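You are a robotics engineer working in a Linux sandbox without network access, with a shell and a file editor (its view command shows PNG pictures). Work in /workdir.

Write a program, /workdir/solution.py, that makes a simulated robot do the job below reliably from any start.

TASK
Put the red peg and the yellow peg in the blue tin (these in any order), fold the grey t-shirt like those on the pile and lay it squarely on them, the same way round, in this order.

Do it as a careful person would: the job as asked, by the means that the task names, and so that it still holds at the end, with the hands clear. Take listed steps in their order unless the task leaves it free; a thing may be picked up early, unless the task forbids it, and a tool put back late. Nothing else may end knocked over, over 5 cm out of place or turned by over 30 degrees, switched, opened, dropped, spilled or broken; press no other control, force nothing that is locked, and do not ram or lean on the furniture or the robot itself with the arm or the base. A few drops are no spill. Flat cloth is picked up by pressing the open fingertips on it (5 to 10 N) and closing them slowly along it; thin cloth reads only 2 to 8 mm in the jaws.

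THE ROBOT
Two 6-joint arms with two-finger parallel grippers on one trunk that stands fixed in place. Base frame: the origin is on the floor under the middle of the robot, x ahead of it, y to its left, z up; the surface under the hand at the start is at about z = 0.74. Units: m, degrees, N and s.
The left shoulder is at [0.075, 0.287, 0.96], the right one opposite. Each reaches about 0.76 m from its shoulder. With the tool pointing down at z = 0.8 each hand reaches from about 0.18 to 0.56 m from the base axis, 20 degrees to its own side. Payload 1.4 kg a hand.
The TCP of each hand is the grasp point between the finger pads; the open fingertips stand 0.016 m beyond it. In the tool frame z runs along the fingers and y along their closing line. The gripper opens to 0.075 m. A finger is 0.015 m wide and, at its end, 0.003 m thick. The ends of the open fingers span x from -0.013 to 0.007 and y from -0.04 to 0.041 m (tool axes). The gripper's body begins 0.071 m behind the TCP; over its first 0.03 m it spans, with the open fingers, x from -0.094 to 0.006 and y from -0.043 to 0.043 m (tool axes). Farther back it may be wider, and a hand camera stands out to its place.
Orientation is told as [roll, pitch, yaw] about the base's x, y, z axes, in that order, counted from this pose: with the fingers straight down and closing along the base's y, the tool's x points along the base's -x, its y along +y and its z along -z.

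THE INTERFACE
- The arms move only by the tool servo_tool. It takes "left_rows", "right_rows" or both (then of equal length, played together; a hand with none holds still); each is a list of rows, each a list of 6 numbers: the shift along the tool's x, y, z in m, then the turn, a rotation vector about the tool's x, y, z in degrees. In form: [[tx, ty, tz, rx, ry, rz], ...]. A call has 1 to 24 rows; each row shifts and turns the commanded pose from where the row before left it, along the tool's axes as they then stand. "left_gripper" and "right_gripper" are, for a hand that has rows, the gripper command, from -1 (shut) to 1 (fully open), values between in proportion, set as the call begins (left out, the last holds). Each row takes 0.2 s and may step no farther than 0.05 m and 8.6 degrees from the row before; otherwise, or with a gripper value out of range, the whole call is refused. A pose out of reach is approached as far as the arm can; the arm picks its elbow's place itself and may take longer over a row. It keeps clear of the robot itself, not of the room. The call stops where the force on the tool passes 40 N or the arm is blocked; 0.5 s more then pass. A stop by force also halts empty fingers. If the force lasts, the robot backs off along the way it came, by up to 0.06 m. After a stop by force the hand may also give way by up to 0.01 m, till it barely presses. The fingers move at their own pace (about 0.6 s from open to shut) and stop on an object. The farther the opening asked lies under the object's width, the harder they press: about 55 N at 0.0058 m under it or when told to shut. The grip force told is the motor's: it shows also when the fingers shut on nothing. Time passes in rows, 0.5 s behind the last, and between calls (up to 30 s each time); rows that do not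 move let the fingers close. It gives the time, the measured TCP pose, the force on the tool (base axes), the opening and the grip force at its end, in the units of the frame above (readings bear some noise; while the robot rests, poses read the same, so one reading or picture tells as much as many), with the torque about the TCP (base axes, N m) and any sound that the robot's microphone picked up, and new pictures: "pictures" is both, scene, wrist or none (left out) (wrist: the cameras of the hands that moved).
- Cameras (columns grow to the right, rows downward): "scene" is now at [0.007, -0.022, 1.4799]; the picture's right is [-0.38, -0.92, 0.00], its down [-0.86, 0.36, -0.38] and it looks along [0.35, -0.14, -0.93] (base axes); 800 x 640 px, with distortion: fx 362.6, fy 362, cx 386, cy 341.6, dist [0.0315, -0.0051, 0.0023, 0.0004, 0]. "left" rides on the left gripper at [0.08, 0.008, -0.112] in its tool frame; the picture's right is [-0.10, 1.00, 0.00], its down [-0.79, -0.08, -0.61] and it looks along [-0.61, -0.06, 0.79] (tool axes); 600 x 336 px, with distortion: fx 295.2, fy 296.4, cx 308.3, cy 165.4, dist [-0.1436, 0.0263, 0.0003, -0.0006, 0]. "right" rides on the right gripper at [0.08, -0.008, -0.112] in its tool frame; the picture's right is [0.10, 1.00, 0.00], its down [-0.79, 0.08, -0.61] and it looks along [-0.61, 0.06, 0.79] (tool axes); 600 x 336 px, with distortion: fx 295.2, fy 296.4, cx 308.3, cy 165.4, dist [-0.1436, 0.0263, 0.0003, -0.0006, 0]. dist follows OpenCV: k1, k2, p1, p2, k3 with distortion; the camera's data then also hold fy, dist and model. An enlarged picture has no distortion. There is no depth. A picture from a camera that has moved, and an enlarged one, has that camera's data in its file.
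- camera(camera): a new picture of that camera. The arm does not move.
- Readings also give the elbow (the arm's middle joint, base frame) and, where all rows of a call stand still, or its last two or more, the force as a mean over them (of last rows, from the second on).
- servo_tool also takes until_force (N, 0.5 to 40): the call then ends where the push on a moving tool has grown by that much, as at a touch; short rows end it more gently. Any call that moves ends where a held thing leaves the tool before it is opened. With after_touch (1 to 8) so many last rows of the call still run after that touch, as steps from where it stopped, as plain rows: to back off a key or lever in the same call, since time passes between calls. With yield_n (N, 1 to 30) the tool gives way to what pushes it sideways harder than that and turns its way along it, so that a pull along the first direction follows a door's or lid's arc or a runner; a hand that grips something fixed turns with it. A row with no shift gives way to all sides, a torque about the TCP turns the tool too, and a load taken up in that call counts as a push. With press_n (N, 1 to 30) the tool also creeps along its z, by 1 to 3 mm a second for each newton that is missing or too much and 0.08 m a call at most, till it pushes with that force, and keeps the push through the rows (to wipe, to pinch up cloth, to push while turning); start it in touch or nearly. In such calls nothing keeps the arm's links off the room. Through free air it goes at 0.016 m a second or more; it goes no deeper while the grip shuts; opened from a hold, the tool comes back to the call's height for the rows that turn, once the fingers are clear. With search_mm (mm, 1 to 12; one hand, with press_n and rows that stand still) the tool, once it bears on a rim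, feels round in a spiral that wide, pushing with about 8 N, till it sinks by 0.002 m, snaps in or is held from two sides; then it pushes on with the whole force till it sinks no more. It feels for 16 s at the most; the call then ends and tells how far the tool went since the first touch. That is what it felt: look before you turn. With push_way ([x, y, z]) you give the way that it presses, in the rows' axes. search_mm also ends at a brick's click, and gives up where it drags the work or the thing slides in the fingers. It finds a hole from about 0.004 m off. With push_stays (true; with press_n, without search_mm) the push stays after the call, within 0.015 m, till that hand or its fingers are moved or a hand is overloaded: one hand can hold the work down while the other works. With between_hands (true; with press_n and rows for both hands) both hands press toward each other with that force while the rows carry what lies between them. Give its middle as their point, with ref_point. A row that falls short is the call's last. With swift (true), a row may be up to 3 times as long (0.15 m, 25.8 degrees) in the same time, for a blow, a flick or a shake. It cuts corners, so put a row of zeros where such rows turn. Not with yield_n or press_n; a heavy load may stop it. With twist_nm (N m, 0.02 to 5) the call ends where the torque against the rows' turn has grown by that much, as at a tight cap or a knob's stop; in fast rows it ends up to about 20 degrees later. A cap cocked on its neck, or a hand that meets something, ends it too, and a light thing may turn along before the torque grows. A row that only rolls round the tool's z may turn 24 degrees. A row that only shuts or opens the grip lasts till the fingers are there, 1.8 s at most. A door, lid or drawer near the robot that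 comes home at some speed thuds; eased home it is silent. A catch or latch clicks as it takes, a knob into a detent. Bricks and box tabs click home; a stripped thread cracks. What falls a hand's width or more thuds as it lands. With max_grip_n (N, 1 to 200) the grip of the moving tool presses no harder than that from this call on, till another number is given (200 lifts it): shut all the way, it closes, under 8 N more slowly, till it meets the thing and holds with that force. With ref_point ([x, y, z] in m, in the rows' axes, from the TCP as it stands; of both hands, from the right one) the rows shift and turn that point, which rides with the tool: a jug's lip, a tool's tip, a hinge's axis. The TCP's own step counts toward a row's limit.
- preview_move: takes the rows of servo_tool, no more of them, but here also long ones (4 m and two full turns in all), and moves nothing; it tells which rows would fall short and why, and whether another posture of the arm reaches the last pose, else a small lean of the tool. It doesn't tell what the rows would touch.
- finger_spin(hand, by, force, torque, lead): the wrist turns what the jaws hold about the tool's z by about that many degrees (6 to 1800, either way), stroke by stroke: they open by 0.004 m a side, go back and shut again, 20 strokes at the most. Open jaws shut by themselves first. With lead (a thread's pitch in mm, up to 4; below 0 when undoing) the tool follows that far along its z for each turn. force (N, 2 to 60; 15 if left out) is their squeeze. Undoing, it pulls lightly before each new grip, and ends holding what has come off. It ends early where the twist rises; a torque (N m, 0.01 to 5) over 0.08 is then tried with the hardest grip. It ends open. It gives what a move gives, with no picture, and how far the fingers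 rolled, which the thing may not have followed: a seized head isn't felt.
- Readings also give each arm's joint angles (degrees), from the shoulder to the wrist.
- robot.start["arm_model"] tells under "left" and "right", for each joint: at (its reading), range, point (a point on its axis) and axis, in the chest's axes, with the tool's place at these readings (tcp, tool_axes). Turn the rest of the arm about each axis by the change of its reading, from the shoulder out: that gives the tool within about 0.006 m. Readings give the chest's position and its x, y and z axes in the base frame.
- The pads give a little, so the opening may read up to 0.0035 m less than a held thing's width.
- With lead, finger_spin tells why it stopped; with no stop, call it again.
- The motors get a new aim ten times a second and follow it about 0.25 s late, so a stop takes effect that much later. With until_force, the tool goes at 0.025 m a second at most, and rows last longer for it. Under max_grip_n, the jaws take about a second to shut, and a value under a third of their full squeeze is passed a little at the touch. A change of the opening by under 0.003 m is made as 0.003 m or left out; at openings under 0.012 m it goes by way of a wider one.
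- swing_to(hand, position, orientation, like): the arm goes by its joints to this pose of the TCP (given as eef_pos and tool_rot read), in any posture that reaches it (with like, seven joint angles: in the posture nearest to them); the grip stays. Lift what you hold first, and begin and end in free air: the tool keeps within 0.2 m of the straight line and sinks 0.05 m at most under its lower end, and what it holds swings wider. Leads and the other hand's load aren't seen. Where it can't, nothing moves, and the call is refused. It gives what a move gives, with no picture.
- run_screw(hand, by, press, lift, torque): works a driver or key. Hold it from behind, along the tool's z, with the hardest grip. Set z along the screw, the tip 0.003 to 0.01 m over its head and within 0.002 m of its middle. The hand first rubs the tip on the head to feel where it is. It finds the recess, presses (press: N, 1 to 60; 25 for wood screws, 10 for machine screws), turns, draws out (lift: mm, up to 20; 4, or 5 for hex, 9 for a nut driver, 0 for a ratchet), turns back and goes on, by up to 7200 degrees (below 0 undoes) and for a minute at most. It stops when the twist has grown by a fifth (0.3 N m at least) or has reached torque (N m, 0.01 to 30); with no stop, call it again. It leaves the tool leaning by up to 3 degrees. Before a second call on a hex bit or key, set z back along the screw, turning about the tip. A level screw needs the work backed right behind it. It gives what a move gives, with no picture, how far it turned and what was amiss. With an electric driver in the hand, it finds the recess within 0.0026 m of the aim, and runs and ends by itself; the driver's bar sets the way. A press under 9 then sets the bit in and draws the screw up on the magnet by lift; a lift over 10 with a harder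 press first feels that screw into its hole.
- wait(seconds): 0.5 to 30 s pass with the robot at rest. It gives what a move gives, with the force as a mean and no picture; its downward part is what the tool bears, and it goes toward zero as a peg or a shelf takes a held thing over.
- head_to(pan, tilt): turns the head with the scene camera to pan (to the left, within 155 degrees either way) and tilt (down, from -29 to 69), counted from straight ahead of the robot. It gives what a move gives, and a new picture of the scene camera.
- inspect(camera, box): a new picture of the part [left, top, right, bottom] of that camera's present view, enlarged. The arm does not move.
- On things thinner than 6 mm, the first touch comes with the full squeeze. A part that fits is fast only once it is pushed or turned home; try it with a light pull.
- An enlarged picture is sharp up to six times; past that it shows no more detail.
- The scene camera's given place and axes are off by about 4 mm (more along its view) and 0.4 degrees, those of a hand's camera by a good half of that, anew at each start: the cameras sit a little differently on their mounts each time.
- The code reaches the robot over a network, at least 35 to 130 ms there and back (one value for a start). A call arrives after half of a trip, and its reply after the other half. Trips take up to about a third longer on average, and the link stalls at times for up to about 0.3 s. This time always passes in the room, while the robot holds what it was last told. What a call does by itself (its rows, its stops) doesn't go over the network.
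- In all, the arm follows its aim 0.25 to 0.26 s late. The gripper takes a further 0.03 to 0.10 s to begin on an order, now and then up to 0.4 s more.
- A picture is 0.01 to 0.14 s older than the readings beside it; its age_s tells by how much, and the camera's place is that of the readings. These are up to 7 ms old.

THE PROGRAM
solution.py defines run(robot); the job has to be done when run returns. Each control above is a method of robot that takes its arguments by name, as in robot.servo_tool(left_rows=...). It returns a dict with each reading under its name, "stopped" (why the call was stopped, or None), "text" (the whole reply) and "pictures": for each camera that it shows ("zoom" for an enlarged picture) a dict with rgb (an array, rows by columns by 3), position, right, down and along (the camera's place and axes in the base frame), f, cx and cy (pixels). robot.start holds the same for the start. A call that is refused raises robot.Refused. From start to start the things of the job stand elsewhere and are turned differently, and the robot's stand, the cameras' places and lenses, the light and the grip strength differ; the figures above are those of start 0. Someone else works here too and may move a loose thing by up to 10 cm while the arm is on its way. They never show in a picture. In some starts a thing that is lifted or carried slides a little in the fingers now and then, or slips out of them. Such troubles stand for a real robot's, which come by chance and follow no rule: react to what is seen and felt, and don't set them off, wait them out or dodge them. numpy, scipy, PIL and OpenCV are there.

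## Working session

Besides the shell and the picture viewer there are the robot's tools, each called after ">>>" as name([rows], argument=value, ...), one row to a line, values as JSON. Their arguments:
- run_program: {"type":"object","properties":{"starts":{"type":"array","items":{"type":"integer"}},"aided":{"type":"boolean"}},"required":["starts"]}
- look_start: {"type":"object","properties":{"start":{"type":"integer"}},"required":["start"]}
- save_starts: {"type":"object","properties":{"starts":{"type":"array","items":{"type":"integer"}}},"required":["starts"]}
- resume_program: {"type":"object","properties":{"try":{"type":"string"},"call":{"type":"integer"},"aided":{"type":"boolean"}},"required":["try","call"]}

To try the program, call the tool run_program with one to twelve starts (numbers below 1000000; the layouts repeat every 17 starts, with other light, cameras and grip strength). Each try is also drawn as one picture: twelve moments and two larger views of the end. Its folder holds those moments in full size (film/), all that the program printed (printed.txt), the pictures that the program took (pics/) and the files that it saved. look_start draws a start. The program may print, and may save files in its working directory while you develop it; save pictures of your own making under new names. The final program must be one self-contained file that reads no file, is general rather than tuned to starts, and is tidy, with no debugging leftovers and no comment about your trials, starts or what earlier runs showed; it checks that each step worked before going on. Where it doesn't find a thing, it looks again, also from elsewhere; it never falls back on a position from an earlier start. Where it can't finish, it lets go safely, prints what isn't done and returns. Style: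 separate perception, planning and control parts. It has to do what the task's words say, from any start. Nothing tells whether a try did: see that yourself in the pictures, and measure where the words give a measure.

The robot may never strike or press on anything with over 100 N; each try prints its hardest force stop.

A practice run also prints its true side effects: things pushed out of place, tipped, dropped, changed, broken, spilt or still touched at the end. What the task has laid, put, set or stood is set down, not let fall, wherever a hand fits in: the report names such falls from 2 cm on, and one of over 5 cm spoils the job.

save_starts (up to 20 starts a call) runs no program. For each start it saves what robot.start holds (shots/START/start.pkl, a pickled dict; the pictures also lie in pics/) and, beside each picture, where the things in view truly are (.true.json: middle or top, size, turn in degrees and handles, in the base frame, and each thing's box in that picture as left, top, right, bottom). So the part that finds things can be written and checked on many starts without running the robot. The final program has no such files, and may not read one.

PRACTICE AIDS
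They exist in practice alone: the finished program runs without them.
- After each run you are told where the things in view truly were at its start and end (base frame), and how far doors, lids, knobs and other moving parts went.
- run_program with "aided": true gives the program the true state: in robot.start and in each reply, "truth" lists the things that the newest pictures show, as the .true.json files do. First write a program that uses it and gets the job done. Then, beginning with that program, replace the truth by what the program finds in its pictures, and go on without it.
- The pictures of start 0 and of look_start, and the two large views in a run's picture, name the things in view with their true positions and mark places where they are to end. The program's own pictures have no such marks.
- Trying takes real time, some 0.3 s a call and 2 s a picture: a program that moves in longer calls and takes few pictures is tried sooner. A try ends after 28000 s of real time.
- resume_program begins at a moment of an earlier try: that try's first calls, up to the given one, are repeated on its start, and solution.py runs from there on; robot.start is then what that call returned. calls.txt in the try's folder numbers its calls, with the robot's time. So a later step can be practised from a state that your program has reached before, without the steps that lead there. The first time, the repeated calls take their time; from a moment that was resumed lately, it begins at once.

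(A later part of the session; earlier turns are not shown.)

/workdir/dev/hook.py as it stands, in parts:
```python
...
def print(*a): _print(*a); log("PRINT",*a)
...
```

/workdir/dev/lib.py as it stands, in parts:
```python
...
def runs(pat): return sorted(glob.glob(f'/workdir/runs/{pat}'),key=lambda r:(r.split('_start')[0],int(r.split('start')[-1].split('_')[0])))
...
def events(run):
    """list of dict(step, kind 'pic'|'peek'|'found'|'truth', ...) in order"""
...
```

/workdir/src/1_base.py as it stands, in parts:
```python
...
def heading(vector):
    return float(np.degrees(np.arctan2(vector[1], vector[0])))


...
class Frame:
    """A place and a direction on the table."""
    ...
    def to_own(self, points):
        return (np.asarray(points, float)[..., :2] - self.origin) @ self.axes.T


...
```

```bash
cd /workdir && cat dev/stages.py; cat dev/hook.py; cat dev/cfg.py; python dev/stages.py '046_start*' 0.19 0.00125 5:0 7:0 end:0 6
```

```text
import sys,re; sys.path.insert(0,'/workdir/dev')
from util import *
# usage: stages.py runpattern half res  step:index ...   (pictures of the shirt, centred on what was found)
pat,half,res=sys.argv[1],float(sys.argv[2]),float(sys.argv[3]); want=[w.split(':') for w in sys.argv[4:] if ':' in w]
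cols=[int(w) for w in sys.argv[4:] if ':' not in w]
ims=[]
for run in sorted(glob.glob(f'/workdir/runs/{pat}'),key=lambda r:int(r.split('start')[-1].split('_')[0])):
    files=sorted(glob.glob(run+'/pics/*zoom.png')); L=open(run+'/log.txt').read().split('\n')
    shots={}; k=0; step=None; pile=None
    for n,l in enumerate(L):
        if l.startswith('=='):
            step=l.split()[1].strip(';'); m=re.search(r'pile=Box\(\[\s*(\S+)\s+(\S+?)\s*\],(\S+?),',l); pile=m and [float(x) for x in m.groups()]
        if 'pic:zoom' in l:
            nxt=' '.join(x for x in L[n+1:n+3] if x.startswith('   >'))
            m=re.search(r'> (find_\w+): \(?(?:Box|Frame)\(\[\s*(\S+)\s+(\S+?)\s*\],([-\d.]+)',nxt)
            if step=='end' and pile: c=pile[:2]
            elif m and m[1]!='find_pile': c=[float(m[2])+(0.24 if 'shirt' in m[1] else 0.1 if 'hem' in m[1] else 0),float(m[3])]
            elif step=='end': c=[0.45,-0.06]
            else: c=None
            if c and k<len(files): shots.setdefault(step,[]).append((files[k],c,pile))
            k+=1
    for s,i in want:
        try: f,c,pile=shots[s][int(i)]
        except (KeyError,IndexError): ims.append(np.zeros((10,10,3),np.uint8)); continue
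        hx,hy=half,min(half,0.2)
        z=0.79 if s=='end' and pile else 0.748
        im=top(load(f),z,(c[0]-hx,c[0]+hx),(c[1]-hy,c[1]+hy),res=res)
        im=np.uint8(np.clip(im*(235./max(np.percentile(im,99.3),1)),0,255))
        if s=='end' and pile:
            a=np.radians(pile[2]); R=np.array([[np.cos(a),np.sin(a)],[-np.sin(a),np.cos(a)]])
            P=np.array([(1,1),(1,-1),(-1,-1),(-1,1)])*[0.122,0.1075]@R
            cv2.polylines(im,[np.int32(np.c_[(hy-P[:,1])/res,(hx-P[:,0])/res])],True,(0,0,255),1)
        cv2.putText(im,f"{run.split('start')[-1]} {s}:{i}",(25,32),0,0.6,(0,255,255),1); ims.append(im)
cv2.imwrite('/workdir/tmp/a.png',sheet(ims,cols[0] if cols else len(want)))


# ---------------------------------------------------------------- DEV HOOK
import pickle, traceback, time as _time
np.set_printoptions(precision=4, suppress=True, linewidth=220)
_LOG = open("log.txt", "w")
_print=print
def log(*a): _print(*a, file=_LOG, flush=True)
def short(v):
    if isinstance(v, Box): return f"Box({v.origin},{v.yaw:.1f},{v.size})"
    if isinstance(v, Frame): return f"Frame({v.origin},{v.yaw:.1f})"
    if isinstance(v, Outline): return f"Outline(area {v.area:.4f})"
    if isinstance(v, Pose): return f"Pose({v.tip},{np.round(v.angles)})"
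    if isinstance(v, tuple): return "(" + ", ".join(map(short, v)) + ")"
    return str(v)
def traced(name):
    f = globals()[name]
    def g(*a, **k):
        r = f(*a, **k); log(f"   > {name}: {short(r)}"); return r
    globals()[name] = g
for _n in TRACE.split(): traced(_n)
def print(*a): _print(*a); log("PRINT",*a)
_follow=Arms.follow
def follow(self,paths,*a,**k):
    try: return _follow(self,paths,*a,**k)
    finally: log("      d",*[f"{h[0]}{np.round(1000*(self.pose(h).tip-p[-1].tip))}" for h,p in paths.items()])
Arms.follow=follow
_rf=robust_fit
def robust_fit(m,g,sp,sc):
    r=_rf(m,g,sp,sc)
    if len(r)==6 and sc[0]==50: log("   > fit",np.round(r[:3]*1000),np.round(r[3:],1),len(m(r)),np.mean(np.abs(m(r))<4).round(2))
    return r
class Proxy:
    def __init__(s, r): s.r = r; s.start = r.start; s.Refused = r.Refused; s.n = 0; s.truth = None; s.pics = []
    def __getattr__(s, name):
        def call(**k):
            r = getattr(s.r, name)(**k); s.n += 1
            o = f"{s.n:3d} {r.get('clock', 0):6.1f} {name[:5]}"
            if name == "servo_tool":
                for h in SIDE:
                    if h + "_rows" in k:
                        a = tool_axes(r[h + "_tool_rot"][2], -r[h + "_tool_rot"][1], r[h + "_tool_rot"][0])
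                        p = Pose(np.array(r[h + "_eef_pos"]) + tip_offset(a), a)
                        o += f" {h[0]}{len(k[h + '_rows'])} {np.round(p.tip, 3)} {np.round(p.angles)} F{np.round(r[h + '_ft_force'])} w{r[h + '_grip_width'] * 1000:.1f} g{r[h + '_grasp_force']:.0f}"
                if "press_n" in k: o += " P"
            for c in r.get("pictures", {}): o += " pic:" + c
            log(o, r.get("stopped") or "")
            for l in r["text"].split("\n"):
                if l and not l.startswith(("left_", "right_", "clock", "chest", "head", "left joints", "right joints", "stops so", "stopped in")) and name == "servo_tool": log("      !", l[:250])
            if r.get("truth") and ("scene" in r["pictures"] or "zoom" in r["pictures"]):
                t = [(t["name"], t.get("own_corners"), t.get("neck"), t.get("top_z"), t.get("corners"), t.get("centre")) if t["name"] == "grey t-shirt" else (t["name"], t.get("centre", t.get("top")), t["yaw"], t.get("tilt")) for t in r["truth"] if t["name"] in WATCH]
                if t != s.truth and t: log("      T", *t)
                s.truth = t
            return r
        return call
def run(robot):
    robot = Proxy(robot); job = Job(robot)
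    SETUP(job)
    for i, (name, *step) in enumerate(job.steps()):
        if i not in STEPS: continue
        log(f"== {i} {name}; after call {robot.n}; tin={short(job.tin)} shirt={short(job.shirt)} bundle={short(job.bundle)} pile={short(job.pile)}")
        try:
            if not job.attempt(name,*step): print("GAVE UP",name); break
        except Exception:
            log(traceback.format_exc()); print("CRASH", traceback.format_exc()[-600:]); break
    log(f"== end; after call {robot.n}; tin={short(job.tin)} shirt={short(job.shirt)} bundle={short(job.bundle)} pile={short(job.pile)}")
    try: job.make_safe() if any(job.arms.opening(h)<0.02 for h in SIDE) else job.arms.park(); FINISH(job)
    except Exception as e: print('END',e)

TRACE="find_shirt find_flat_shirt find_half_folded_shirt find_lifted_shirt find_held_fold dragged_spots fit_box find_pile find_hem find_far_fold plan_work_place tin_from_hand peg_in_hand find_overhang"
WATCH=("grey t-shirt","folded grey t-shirt")
STEPS=range(8)
V={}
ORDER=[0,12,39,8, 4,22,36,7, 5,17,2,24]
def SETUP(job): pass
def FINISH(job): job.pile and job.eyes.close_up(job.pile.origin,0.28)
def plain(v):
    if isinstance(v,dict): return {k:plain(x) for k,x in v.items()}
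    if isinstance(v,Frame): return (*np.round(v.origin,4).tolist(),round(float(v.yaw),2))
    if isinstance(v,Pose): return (*np.round(v.tip,4).tolist(),*np.round(v.angles,1).tolist())
    if isinstance(v,np.ndarray): return np.round(v,4).tolist()
    if isinstance(v,(tuple,list)): return [plain(x) for x in v]
    if isinstance(v,(np.floating,float)): return round(float(v),4)
    return v
def NOTE(name,**info): log("NOTE",repr(dict(name=name,**plain(info))))
def PEEK(job,name,place,radius,info):
    job.eyes.close_up(place,radius); n=job.arms.robot.n
    log("PEEK",repr(dict(name=name,call=n,**plain(info),pose={h:plain(job.arms.pose(h)) for h in SIDE},w={h:job.arms.opening(h) for h in SIDE})))
```

View /workdir/tmp/a.png

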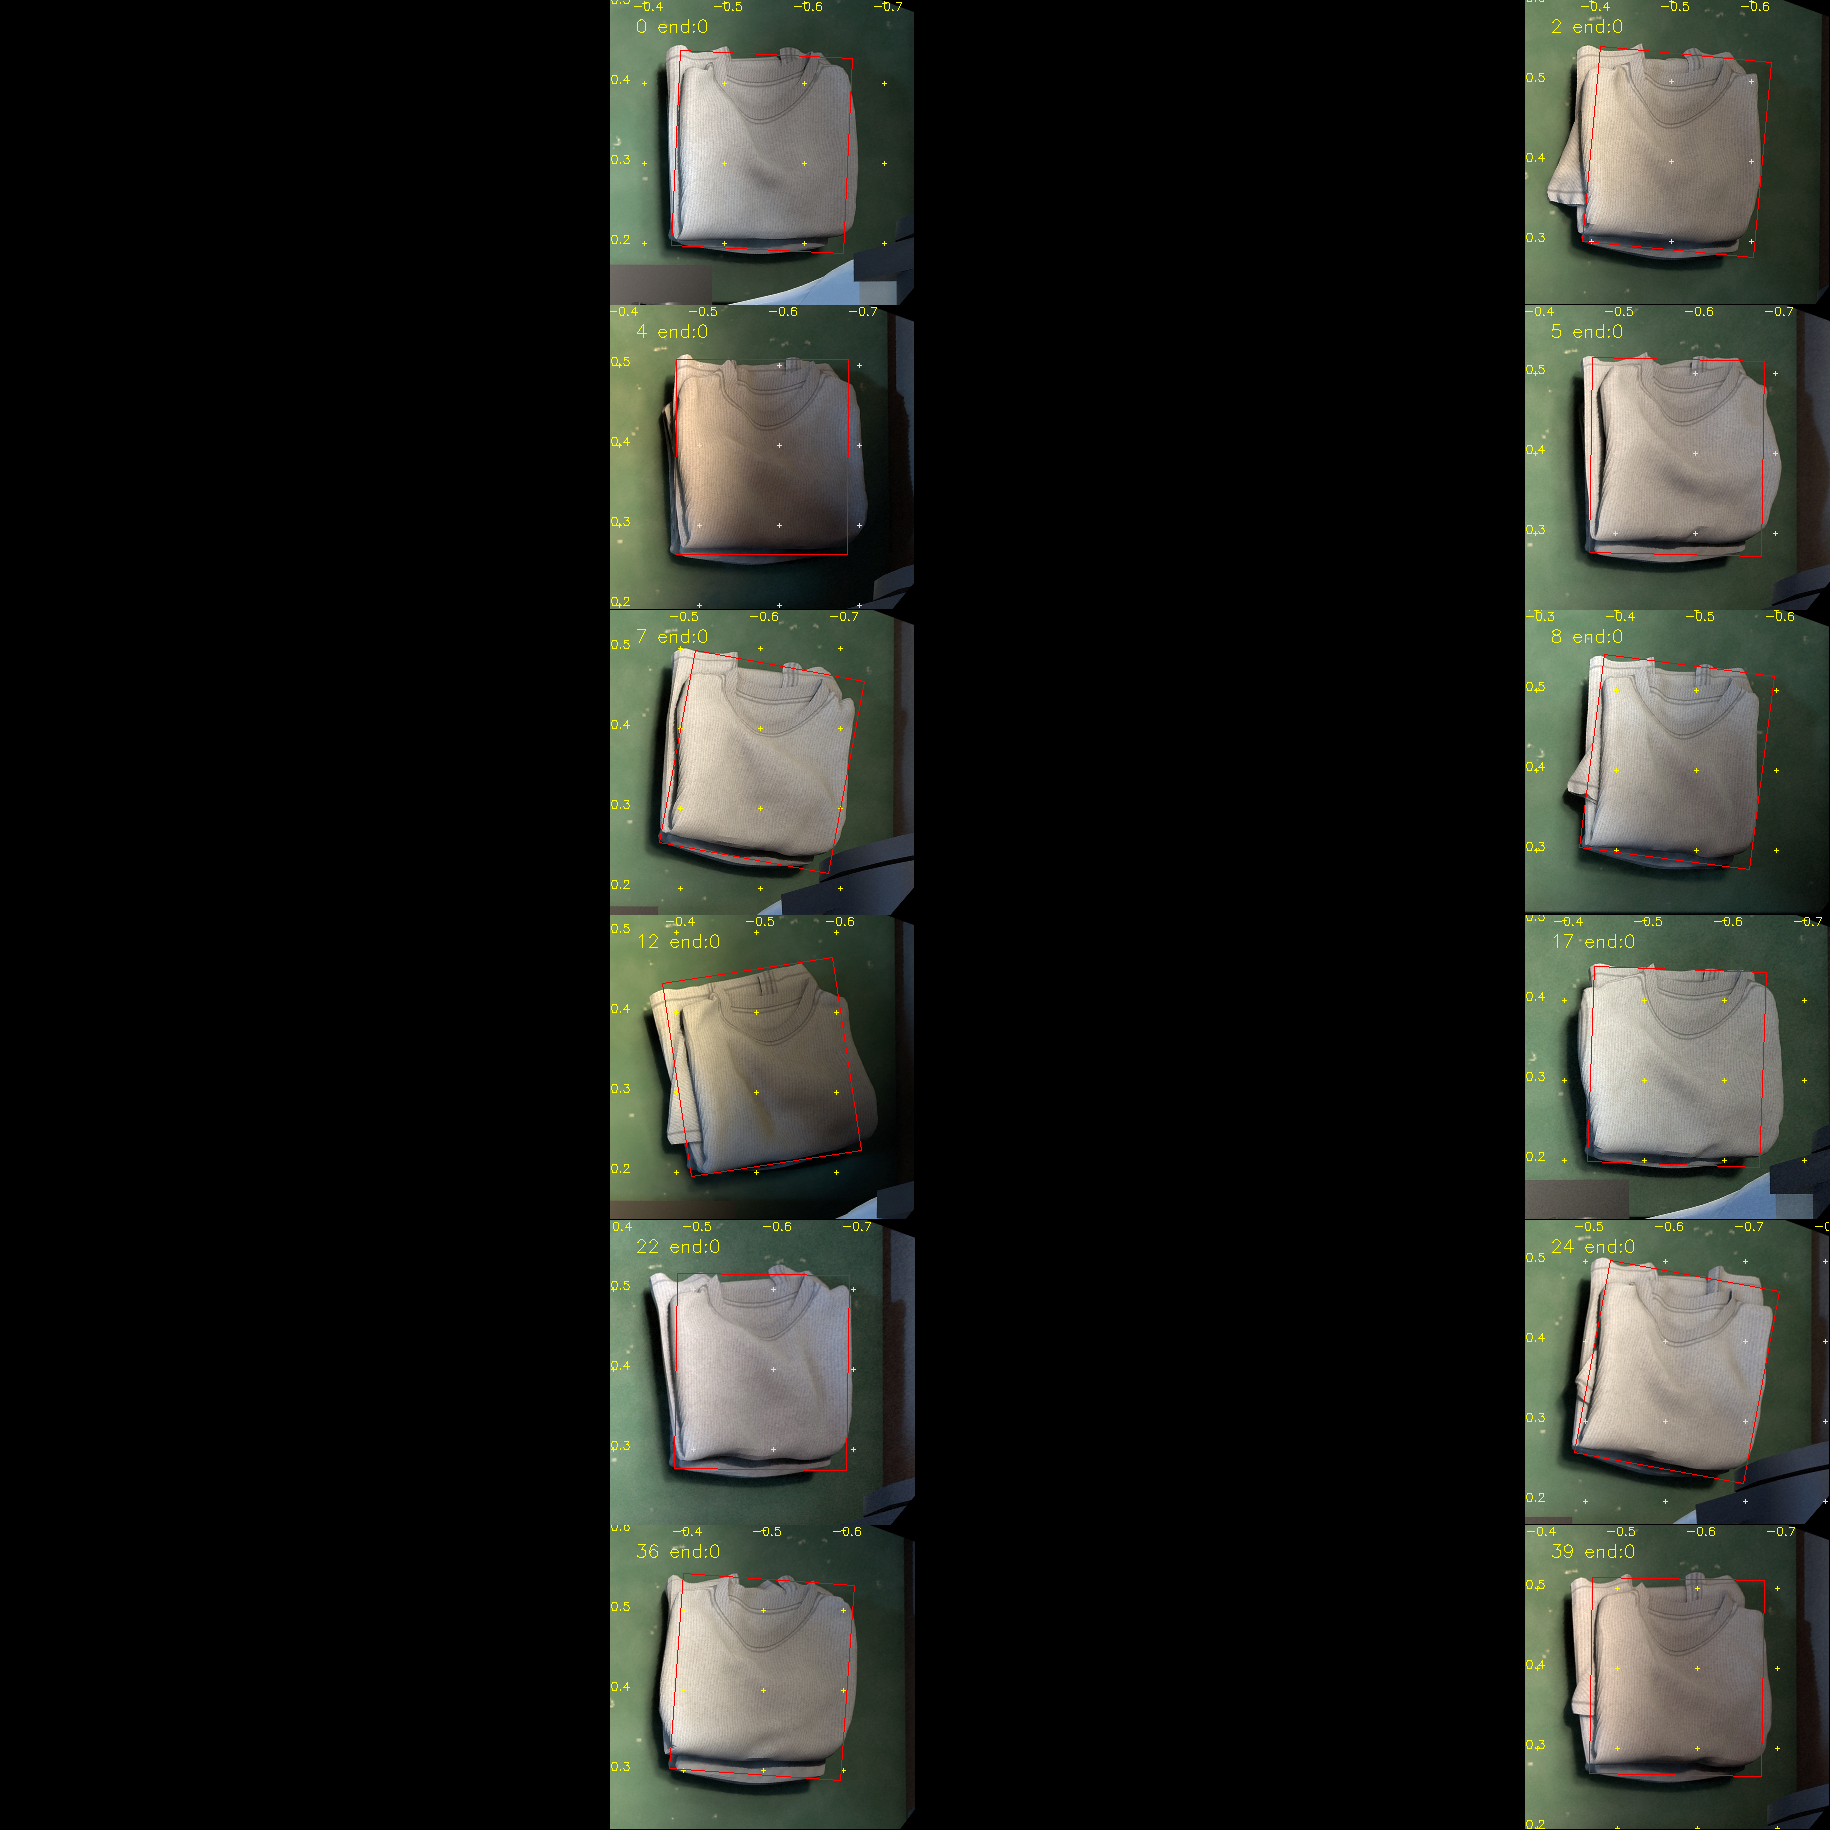

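```bash
cd /workdir && python - <<'E'
s=open('dev/stages.py').read()
s=s.replace("m=re.search(r'> (find_\\w+): ","m=re.search(r'> (find_\\w+|fit_box): ")
s=s.replace("nxt=' '.join(x for x in L[n+1:n+3] if x.startswith('   >'))","nxt=' '.join(x for x in L[n+1:n+5] if x.startswith('   >'))")
s=s.replace("            elif m and m[1]!='find_pile':","            elif 'find_pile' in nxt: c=None\n            elif m:")
open('dev/stages.py','w').write(s)
E
python dev/stages.py '046_start*' 0.28 0.0014 4:0 6; cp tmp/a.png tmp/b.png; grep -n "^==\|pic:zoom\|^   >" runs/046_start2/log.txt | cut -c1-170 | sed -n 20,90p
```

```text
82:   > find_shirt: Outline(area 0.1958)
83:   > find_flat_shirt: (Frame([ 0.2463 -0.1319],-0.3), Outline(area 0.1958))
84:   > plan_work_place: Frame([0.2629 0.037 ],-12.0)
89:   > fit [  9. -15.   3.] [-3.3 -0.7  1.3] 58 0.9
102:   > fit [12. -3. -1.] [-0.   2.2 -1.6] 100 0.93
114: 68    0.0 inspe pic:zoom 
116:   > find_lifted_shirt: Frame([0.2697 0.0317],-10.6)
117:   > dragged_spots: {'right': array([0.0307, 0.1483]), 'left': array([0.3693, 0.2409])}
122: 71    0.0 inspe pic:zoom 
124:   > find_held_fold: [0.1214 0.1095]
129: 74    0.0 inspe pic:zoom 
131:   > find_held_fold: [0.0989 0.1168]
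140: 80    0.0 inspe pic:zoom 
142:   > find_shirt: Outline(area 0.1435)
143:== 3 fold its right side in; after call 80; tin=Box([0.7567 0.1255],-13.1,[0.104 0.094]) shirt=Frame([0.2697 0.0317],-10.6) bundle=None pile=None
144: 81    0.0 inspe pic:zoom 
145:   > find_shirt: Outline(area 0.1435)
146: 82    0.0 inspe pic:zoom 
147:   > find_shirt: Outline(area 0.1436)
148:   > find_half_folded_shirt: (Frame([0.268  0.0305],-10.1), Outline(area 0.1436), [0.0957 0.098 ])
152:   > fit [13. 16. -4.] [-0.4  3.  -1.4] 221 1.0
165:   > fit [-1. -1. -5.] [-2.5  4.7 -2. ] 131 0.88
179:101    0.0 inspe pic:zoom 
181:   > find_lifted_shirt: Frame([ 0.2655 -0.0556],-3.1)
182:   > dragged_spots: {'left': array([ 0.0271, -0.1448]), 'right': array([ 0.3728, -0.2346])}
187:104    0.0 inspe pic:zoom 
189:   > find_held_fold: [0.1224 0.0895]
194:107    0.0 inspe pic:zoom 
196:   > find_held_fold: [0.1077 0.0955]
203:112    0.0 inspe pic:zoom 
205:   > find_shirt: Outline(area 0.0977)
206:== 4 fold its shoulders over; after call 112; tin=Box([0.7567 0.1255],-13.1,[0.104 0.094]) shirt=Frame([ 0.2655 -0.0556],-3.1) bundle=None pile=None
208:   > fit_box: Box([ 0.4066 -0.507 ],-4.7,[0.2235 0.2062])
209:   > find_pile: (Box([ 0.4134 -0.5075],-4.7,[0.244 0.215]), Outline(area 0.0462))
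210:114    0.0 inspe pic:zoom 
211:   > fit_box: Box([ 0.4045 -0.5073],-5.2,[0.2264 0.2059])
212:   > find_pile: (Box([ 0.4104 -0.5079],-5.2,[0.244 0.215]), Outline(area 0.0465))
213:115    0.0 inspe pic:zoom 
214:   > find_shirt: Outline(area 0.0970)
215:   > fit_box: Box([ 0.5021 -0.073 ],-3.2,[0.4828 0.2011])
229:124    0.0 inspe pic:zoom 
231:   > find_shirt: Outline(area 0.0828)
232:   > fit_box: Box([ 0.3693 -0.0688],-3.9,[0.4718 0.2011])
236:   > fit [ 8.  8. -0.] [ 4.   1.1 -3.6] 89 0.91
248:   > fit [-12.  -1. -11.] [-1.3  0.8  1.9] 74 0.92
272:150    0.0 inspe pic:zoom 
274:   > find_hem: Frame([ 0.26   -0.0891],1.0)
275:151    0.0 inspe pic:zoom 
282:154    0.0 inspe pic:zoom 
284:   > find_far_fold: [0.253  0.2534]
289:157    0.0 inspe pic:zoom 
291:   > find_far_fold: [0.2232 0.2199]
298:162    0.0 inspe pic:zoom 
300:   > find_shirt: Outline(area 0.0554)
301:   > fit_box: Box([ 0.36  -0.095],179.5,[0.2525 0.2156])
302:== 5 turn it round; after call 162; tin=Box([0.7567 0.1255],-13.1,[0.104 0.094]) shirt=Frame([ 0.2655 -0.0556],-3.1) bundle=Box([ 0.36  -0.095],179.5,[0.2525 0.2156])
303:163    0.0 inspe pic:zoom 
304:   > find_shirt: Outline(area 0.0550)
305:   > fit_box: Box([ 0.3584 -0.0946],179.5,[0.2516 0.2145])
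321:173    0.0 inspe pic:zoom 
323:   > find_shirt: Outline(area 0.0541)
324:   > fit_box: Box([ 0.4458 -0.0791],255.4,[0.2444 0.2226])
340:183    0.0 inspe pic:zoom 
342:   > find_shirt: Outline(area 0.0525)
343:   > fit_box: Box([ 0.4465 -0.0773],339.9,[0.2476 0.2121])
344:== 6 bring it beside the pile; after call 183; tin=Box([0.7567 0.1255],-13.1,[0.104 0.094]) shirt=Frame([ 0.2655 -0.0556],-3.1) bundle=Box([ 0.4465 -0.0773],339.9,[0.
345:184    0.0 inspe pic:zoom 
346:   > find_shirt: Outline(area 0.0525)
347:   > fit_box: Box([ 0.4466 -0.0772],339.9,[0.2476 0.2125])
348:185    0.0 inspe pic:zoom 
349:   > fit_box: Box([ 0.405  -0.5073],-5.3,[0.2252 0.2061])
```

View /workdir/tmp/b.png

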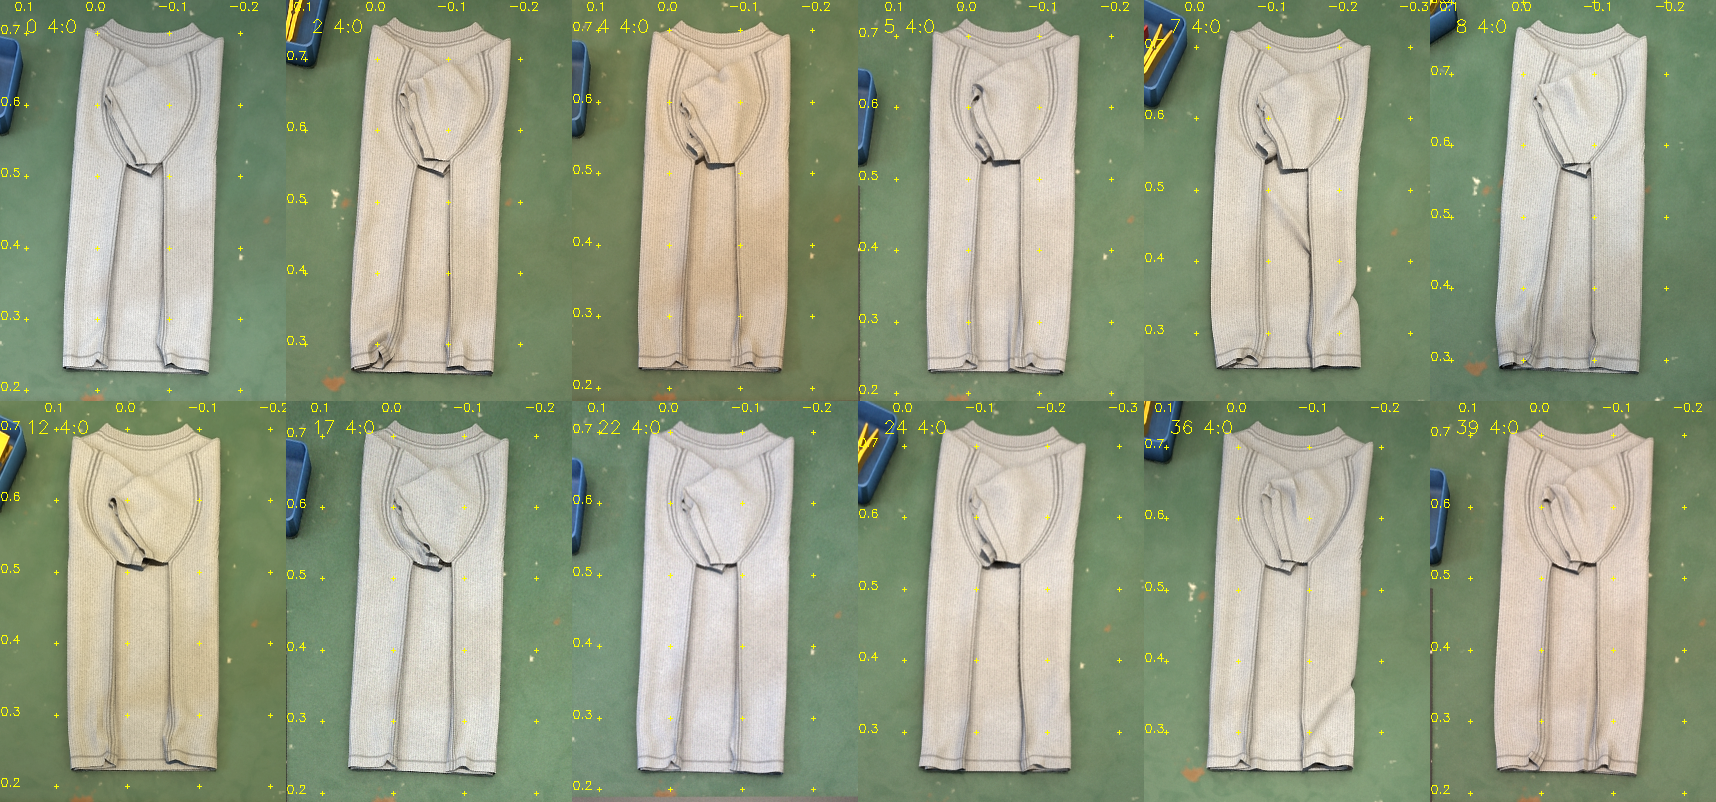

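```bash
cd /workdir && cat dev/peeks.py; python dev/peeks.py '046_start*' hanging 460 4; cp tmp/a.png tmp/b.png; python dev/stages.py '046_start*' 0.19 0.00125 5:0 6
```

```text
exec(open('/workdir/dev/lib.py').read())
# peeks.py PAT names(comma) width cols [starts]
ims=[]; W=int(sys.argv[3])
for r in runs(sys.argv[1]):
    if len(sys.argv)>5 and name(r) not in sys.argv[5:]: continue
    for e in events(r):
        if e['peek'] and e['peek']['name'] in sys.argv[2].split(','):
            a=bgr(load(e['file'])); a=np.uint8(np.clip(a*(235./np.percentile(a,99.3)),0,255))
            ims.append(label(cv2.resize(a,(W,int(W*a.shape[0]/a.shape[1])),interpolation=cv2.INTER_AREA),name(r)))
show(ims,int(sys.argv[4]))
```

View /workdir/tmp/b.png

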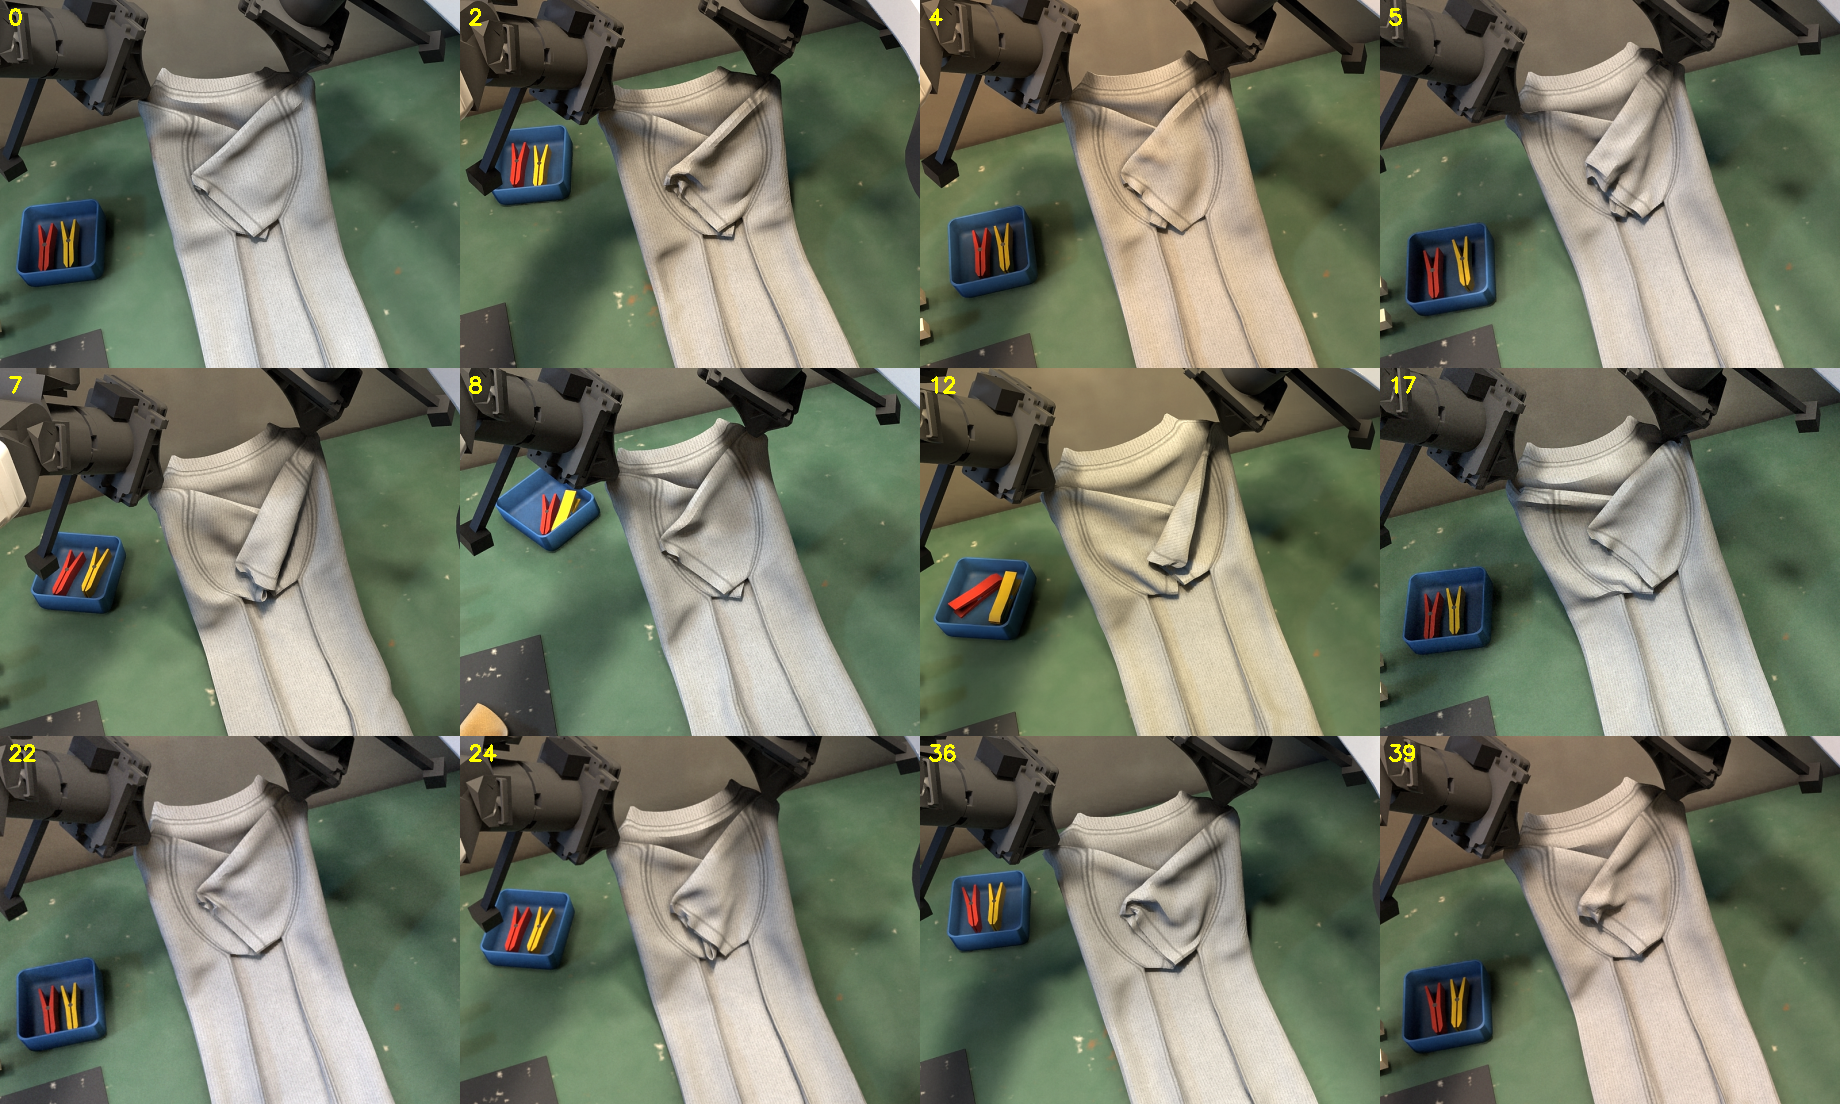

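View /workdir/tmp/a.png

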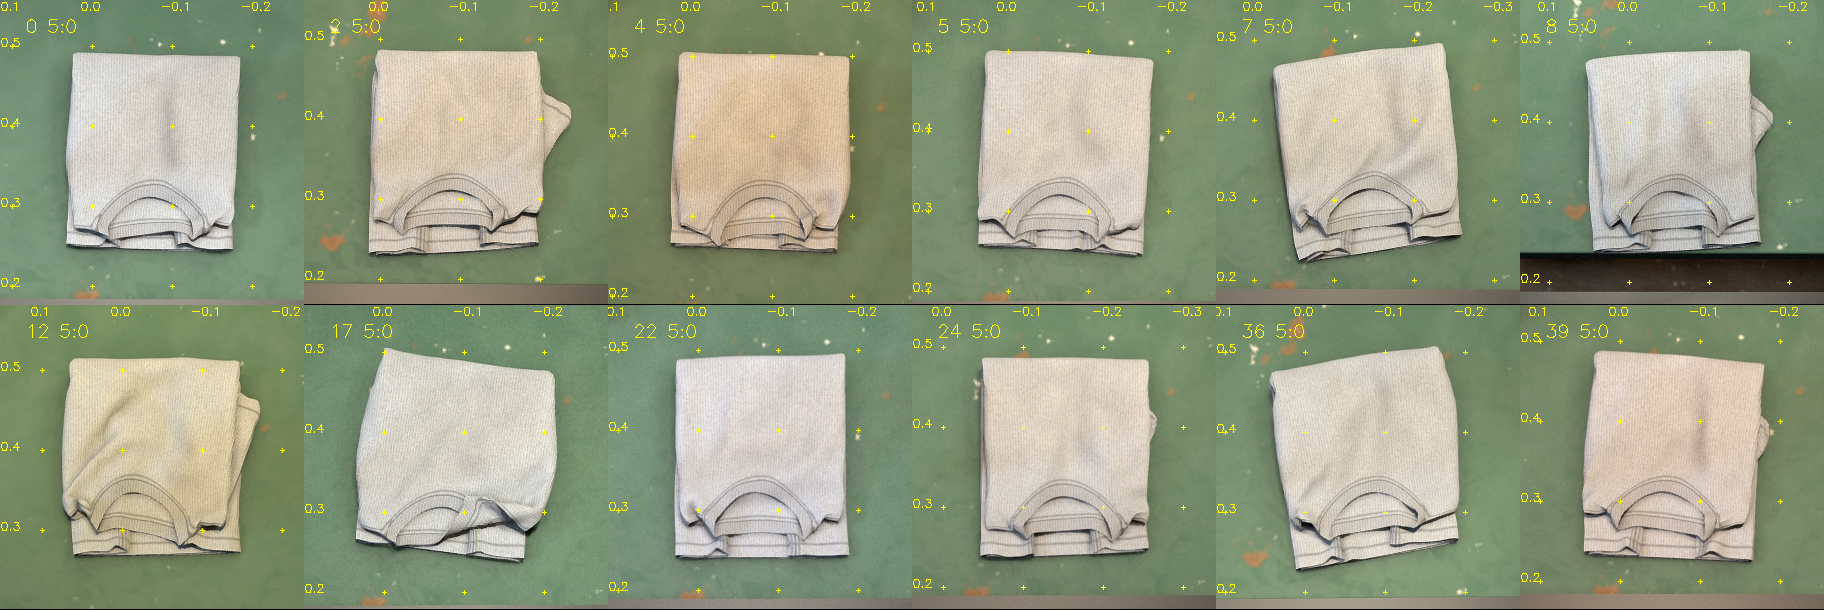

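```bash
cd /workdir && cat dev/lib.py | head -70; cat dev/aside.py; ls runs | cut -d_ -f1 | uniq -c | tail -22
```

```text
import sys,re,glob; sys.path.insert(0,'/workdir/dev')
from util import *
for _f in sorted(glob.glob('/workdir/src/[1-3]_*.py')): exec(open(_f).read())
np.set_printoptions(precision=3,suppress=True,linewidth=220)
def runs(pat): return sorted(glob.glob(f'/workdir/runs/{pat}'),key=lambda r:(r.split('_start')[0],int(r.split('start')[-1].split('_')[0])))
def name(run): return run.split('start')[-1]
def events(run):
    """list of dict(step, kind 'pic'|'peek'|'found'|'truth', ...) in order"""
    files={c:sorted(glob.glob(f'{run}/pics/*_{c}.png')) for c in ('zoom','scene','left','right')}
    for c in ('scene','left','right'): files[c]=[f for f in files[c] if '/000_' not in f]
    tips={}; k={c:0 for c in files}; step=None; out=[]; last=None
    for l in open(run+'/log.txt'):
        if l.startswith('=='): step=l.split()[1].strip(';')
        for h,v in re.findall(r' ([lr])\d+ \[([^\]]*)\]',l if 'servo' in l else ''): tips[{'l':'left','r':'right'}[h]]=np.array(v.split(),float)
        m=re.search(r'pic:(\w+)',l)
        if m and k[m[1]]<len(files[m[1]]):
            last=dict(step=step,cam=m[1],file=files[m[1]][k[m[1]]],found=[],tips=dict(tips),peek=None,truth=last and last['truth']); k[m[1]]+=1; out.append(last)
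        elif l.startswith('PEEK'): last['peek']=eval(l[5:])
        elif l.startswith('   >') and last: last['found'].append(l[5:].strip())
        elif l.startswith('      T') and last: last['truth']=eval('['+l[8:].replace(') (','),(')+']')
    return out
def fr(t): return Frame(np.array(t[:2]),t[2])
def bgr(d): return cv2.cvtColor(np.ascontiguousarray(d['rgb']),cv2.COLOR_RGB2BGR)
def dots(a,p,pts,z,col,r=1):
    for q in p.project(at_height(pts,z)): cv2.circle(a,tuple(map(int,q)),r,col,-1)
def poly(a,p,pts,z,col): cv2.polylines(a,[np.int32(p.project(at_height(pts,z)))],True,col,1)
def label(a,t): cv2.putText(a,t,(8,24),0,0.7,(0,255,255),2); return a
def show(ims,cols,w=None): cv2.imwrite('/workdir/tmp/a.png',sheet(ims,cols,w))
def outline_near(picture, places, z):
    outlines=[o for o in cloth_outlines(picture,z) if signed_distance(o.contour,places).min()<0.05]
    return min(outlines,key=lambda o:np.linalg.norm(o.middle-np.reshape(places,(-1,2)),axis=1).min(),default=None)
exec(open('/workdir/dev/lib.py').read())
R=[]
for pat in sys.argv[1:]:
  for r in runs(pat):
    E=events(r)
    pk=[e for e in E if e['peek'] and e['peek']['name']=='laid']
    if not pk: continue
    p=pk[-1]['peek']; hem=fr(p['hem']); 
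    # scene camera offset from truth: neck in strip picture
    e4=[e for e in E if e['step']=='4' and e['cam']=='zoom' and any('find_bundle' in f for f in e['found'])][-1]
    t4=[t for t in e4['truth'] if t[0]=='grey t-shirt'][0]
    e5=[e for e in E if e['step']=='5' and e['cam']=='zoom' and any('find_bundle' in f for f in e['found'])][0]
    t5=[t for t in e5['truth'] if t[0]=='grey t-shirt'][0]
    pic=Picture(load(e4['file'])); strip=fr(p['strip']); o=outline_near(pic,strip.origin,TABLE+2*LAYER)
    horns=np.mean([o.extreme(direction(strip.yaw+12*s)) for s in (1,-1)],axis=0)
    off=strip.to_own(horns)[1]-strip.to_own(np.array(t4[2]))[1]
    neck=hem.to_own(np.array(t5[2]))[1]+off
    hands=np.array([hem.to_own(np.array(p['pose'][h][:2])) for h in SIDE])
    cs={h:strip.to_own(c)-strip.to_own(horns) for h,c in shoulder_corners(strip,o).items()}
    R.append([p['collar'][1],hands[:,1].mean(),neck,hands[0,0],hands[1,0],hands[0,1]-hands[1,1],cs['left'][1],cs['right'][1]])
    print(r[-12:],np.round(1000*np.array(R[-1])),round(hem.yaw-strip.yaw,1),round(strip.yaw,1))
R=1000*np.array(R); print('collar_v hands_v neck_v uL uR span cornerL cornerR'); print(R.mean(0),R.std(0))
A=np.c_[R[:,0],R[:,1],np.ones(len(R))]; c=np.linalg.lstsq(A,R[:,2],rcond=None)[0]; print(c,(A@c-R[:,2]).std())
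print('neck-hands-collar',(R[:,2]-R[:,1]-R[:,0]).round())
      1 023
      9 024
      8 025
      3 026
      4 027
      1 028
      6 029
      1 030
      6 031
      6 032
      9 033
     12 034
      1 035
      1 036
      1 037
     12 039
     12 040
     12 041
     11 043
     12 044
     12 045
     12 046
```

```bash
cd /workdir && cat > dev/flips.py <<'E'
exec(open('/workdir/dev/lib.py').read())
# sleeve tips (u from hem, v from strip's middle) before and after the shoulder fold
def tee(e): return [t for t in e['truth'] if t[0]=='grey t-shirt'][0]
def frame(t):
    c=np.array(t[1])[:,:2]; return Frame(c[:2].mean(0),heading(c[0]-c[1])-90 if c[0,1]>c[1,1] else heading(c[1]-c[0])-90)
if __name__=='__main__':
  for pat in sys.argv[1:]:
    out=[]
    for r in runs(pat):
        E=[e for e in events(r) if e['truth'] and e['cam']=='zoom']
        e4=[e for e in E if e['step']=='4' and any(f.startswith(('find_bundle','find_shirt')) for f in e['found'])]
        if not e4: continue
        try:
            a,b=tee(e4[0]),tee(e4[-1])
            e5=[e for e in E if e['step']=='5']
            if e5: b=tee(e5[0])
            A,B=frame(a).to_own(np.array(a[1])[2:]),frame(b).to_own(np.array(b[1])[2:])
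            out.append(B[:,1]); print(r[-12:],np.round(1000*A).ravel(),np.round(1000*B).ravel())
        except Exception as x: print(r,x)
E
python dev/flips.py '039*' '040*' '041*' '043*' '044*' '045*' '046*'
```

```text
s/039_start0 [338. -87. 369. -62.] [161.  49.  49. -89.]
s/039_start4 [ 340. -133.  332. -104.] [149.  -3.  61. -83.]
s/039_start5 [355. -55. 363.  -6.] [ 137.   73.  132. -137.]
s/039_start7 [371. -93. 362. -33.] [96. 31. 55. 59.]
/039_start17 [361. -45. 352.  -2.] [ 157.   71.   74. -115.]
/039_start21 [346. -60. 343.  14.] [142.  82. 161. -26.]
/039_start22 [350. -61. 354. -12.] [139.  35.  83. -82.]
/039_start25 [353.  -6. 356.  27.] [109.  54. 123. -81.]
/039_start34 [368. -34. 355.  10.] [138.  79. 100. -62.]
/039_start36 [347. -79. 353. -23.] [148.  61. 125. -37.]
/039_start38 [343. -73. 345. -46.] [130.  56.  73. -68.]
/039_start39 [363. -30. 353.  28.] [112.  -6. 118.  39.]
s/040_start0 [366. -71. 374.  15.] [107.  -9.  79. -79.]
s/040_start2 [ 299. -152.  362.  -93.] [ 181.  -22.  115. -120.]
s/040_start4 [354. -75. 376.  17.] [ 99. -69. 108. -44.]
s/040_start5 [360. -54. 350.  20.] [  97.   87.  121. -121.]
s/040_start7 [356. -56. 360.  39.] [ 99. -17.  71. -41.]
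s/040_start8 [359. -49. 379.  28.] [137.  26. 127. -86.]
/040_start12 [ 361. -124.  354.  -14.] [129. -26.  69.  -0.]
/040_start17 [385. -50. 370.  63.] [155. -40.  96. -87.]
/040_start22 [352. -98. 381. -36.] [102. -48. 102.   2.]
/040_start36 [362. -39. 365.  37.] [101.  22.  99. -76.]
/040_start39 [365. -74. 369. -12.] [ 91. -13. 100. -45.]
s/041_start0 [346. -47. 371.  44.] [109. -55. 101.  36.]
s/041_start4 [358. -56. 369.  20.] [100. -52. 112. -27.]
s/041_start7 [ 349. -100.  380.   20.] [ 85. -66. 120.   9.]
s/041_start8 [374. -57. 370.  24.] [115.  56. 183.  23.]
/041_start12 [388.  49. 328. 122.] [ 78. -35.  53.  -3.]
/041_start17 [345. -68. 383.  39.] [349. -75. 385.  30.]
/041_start22 [355. -57. 382.  34.] [ 128.   -3.   96. -103.]
/041_start24 [367. -42. 368.  58.] [ 123.  -75.   29. -177.]
/041_start36 [363. -58. 375.  42.] [120. -68. 122. -83.]
/041_start39 [350. -59. 378.  27.] [135. -34. 120.  -3.]
s/043_start0 [365. -19. 379.  42.] [ 91. -61. 107. -14.]
s/043_start2 [363. -10. 380.  37.] [159.  -9. 139. -79.]
s/043_start4 [364. -48. 373.  27.] [134.   6. 112. -74.]
s/043_start5 [328. -84. 374.   3.] [160.  -6. 114. -79.]
s/043_start7 [391. -40. 391.  -5.] [155.  37.  79. -92.]
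s/043_start8 [367. -48. 376.  31.] [ 98. -15. 106. -92.]
/043_start12 [ 316. -110.  343.  -87.] [ 80. -17.  41.  -8.]
/043_start17 [361. -58. 362. -11.] [109. -26. 105.   1.]
/043_start22 [385. -29. 390.  26.] [179. -10. 137. -99.]
/043_start24 [361. -34. 371.  66.] [  95.  -63.   83. -133.]
/043_start39 [344. -68. 362. -13.] [108. -31.  92.  16.]
s/044_start0 [382.   2. 377.  58.] [134.  90. 137. -88.]
s/044_start2 [358. -33. 376.  42.] [119. -70. 107. -48.]
s/044_start4 [361. -10. 369.  35.] [ 133.   -5.  141. -141.]
s/044_start5 [369. -66. 379.  48.] [  98.  -81.   75. -126.]
s/044_start7 [384. -68. 380.  -9.] [ 104.  -54.   54. -106.]
s/044_start8 [363. -31. 363.  66.] [ 105.  -26.  142. -136.]
/044_start12 [375. -20. 342.  12.] [111.  53. 161. -92.]
/044_start17 [379.   9. 358.  98.] [179.  28. 155. -42.]
/044_start22 [370. -45. 373.  20.] [170. -55. 148. -46.]
/044_start24 [358.  -6. 379.  39.] [133. -62. 139. -51.]
/044_start36 [372. -55. 389.  29.] [124. -61.  97. -47.]
/044_start39 [368.  -1. 373.  74.] [ 101.  -73.   86. -141.]
s/045_start0 [357. -21. 383.  20.] [119. -30. 128. -44.]
s/045_start2 [358. -22. 386. -28.] [ 190.   44.  180. -156.]
s/045_start4 [380. -39. 370.  -3.] [ 52. -60.  78. -96.]
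s/045_start5 [370. -32. 380.   4.] [132. -13. 169. -64.]
s/045_start7 [360.  32. 373.  68.] [124. -23. 101. -90.]
s/045_start8 [369. -42. 372.  71.] [ 129.   -4.  153. -123.]
/045_start12 [383. -16. 348.   8.] [ 99.   9.  95. -42.]
/045_start17 [358.  25. 358.  62.] [150.  92. 159. -73.]
/045_start22 [367. -52. 380.   2.] [159. -34. 149. -52.]
/045_start24 [356.  48. 362.  74.] [ 127.   79.  170. -100.]
/045_start36 [377. -28. 377.   5.] [131. -64. 134. -22.]
/045_start39 [366.   9. 370.  69.] [126.  65. 156. -68.]
s/046_start0 [356. -57. 381.  57.] [170. -10. 137. -80.]
s/046_start2 [357. -26. 372.  73.] [ 154.  -37.  149. -165.]
s/046_start4 [372. -25. 375.  44.] [151. -20. 151. -19.]
s/046_start5 [370. -11. 378.  51.] [142.  91. 150. -68.]
s/046_start7 [359.  29. 359. 101.] [137. -13. 191. -57.]
s/046_start8 [364. -70. 380.  60.] [ 148.  -54.  158. -125.]
/046_start12 [361. -37. 372.  43.] [ 142.   -4.  164. -139.]
/046_start17 [370. -26. 376.  71.] [164.  13. 122. -31.]
/046_start22 [367. -30. 378.  67.] [142. -25. 127.  21.]
/046_start24 [370. -26. 384.  26.] [ 151.   56.  148. -116.]
/046_start36 [372. -39. 385.  41.] [ 169.  -33.  161. -144.]
/046_start39 [366. -34. 373.  64.] [ 154.  -14.  157. -117.]
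```

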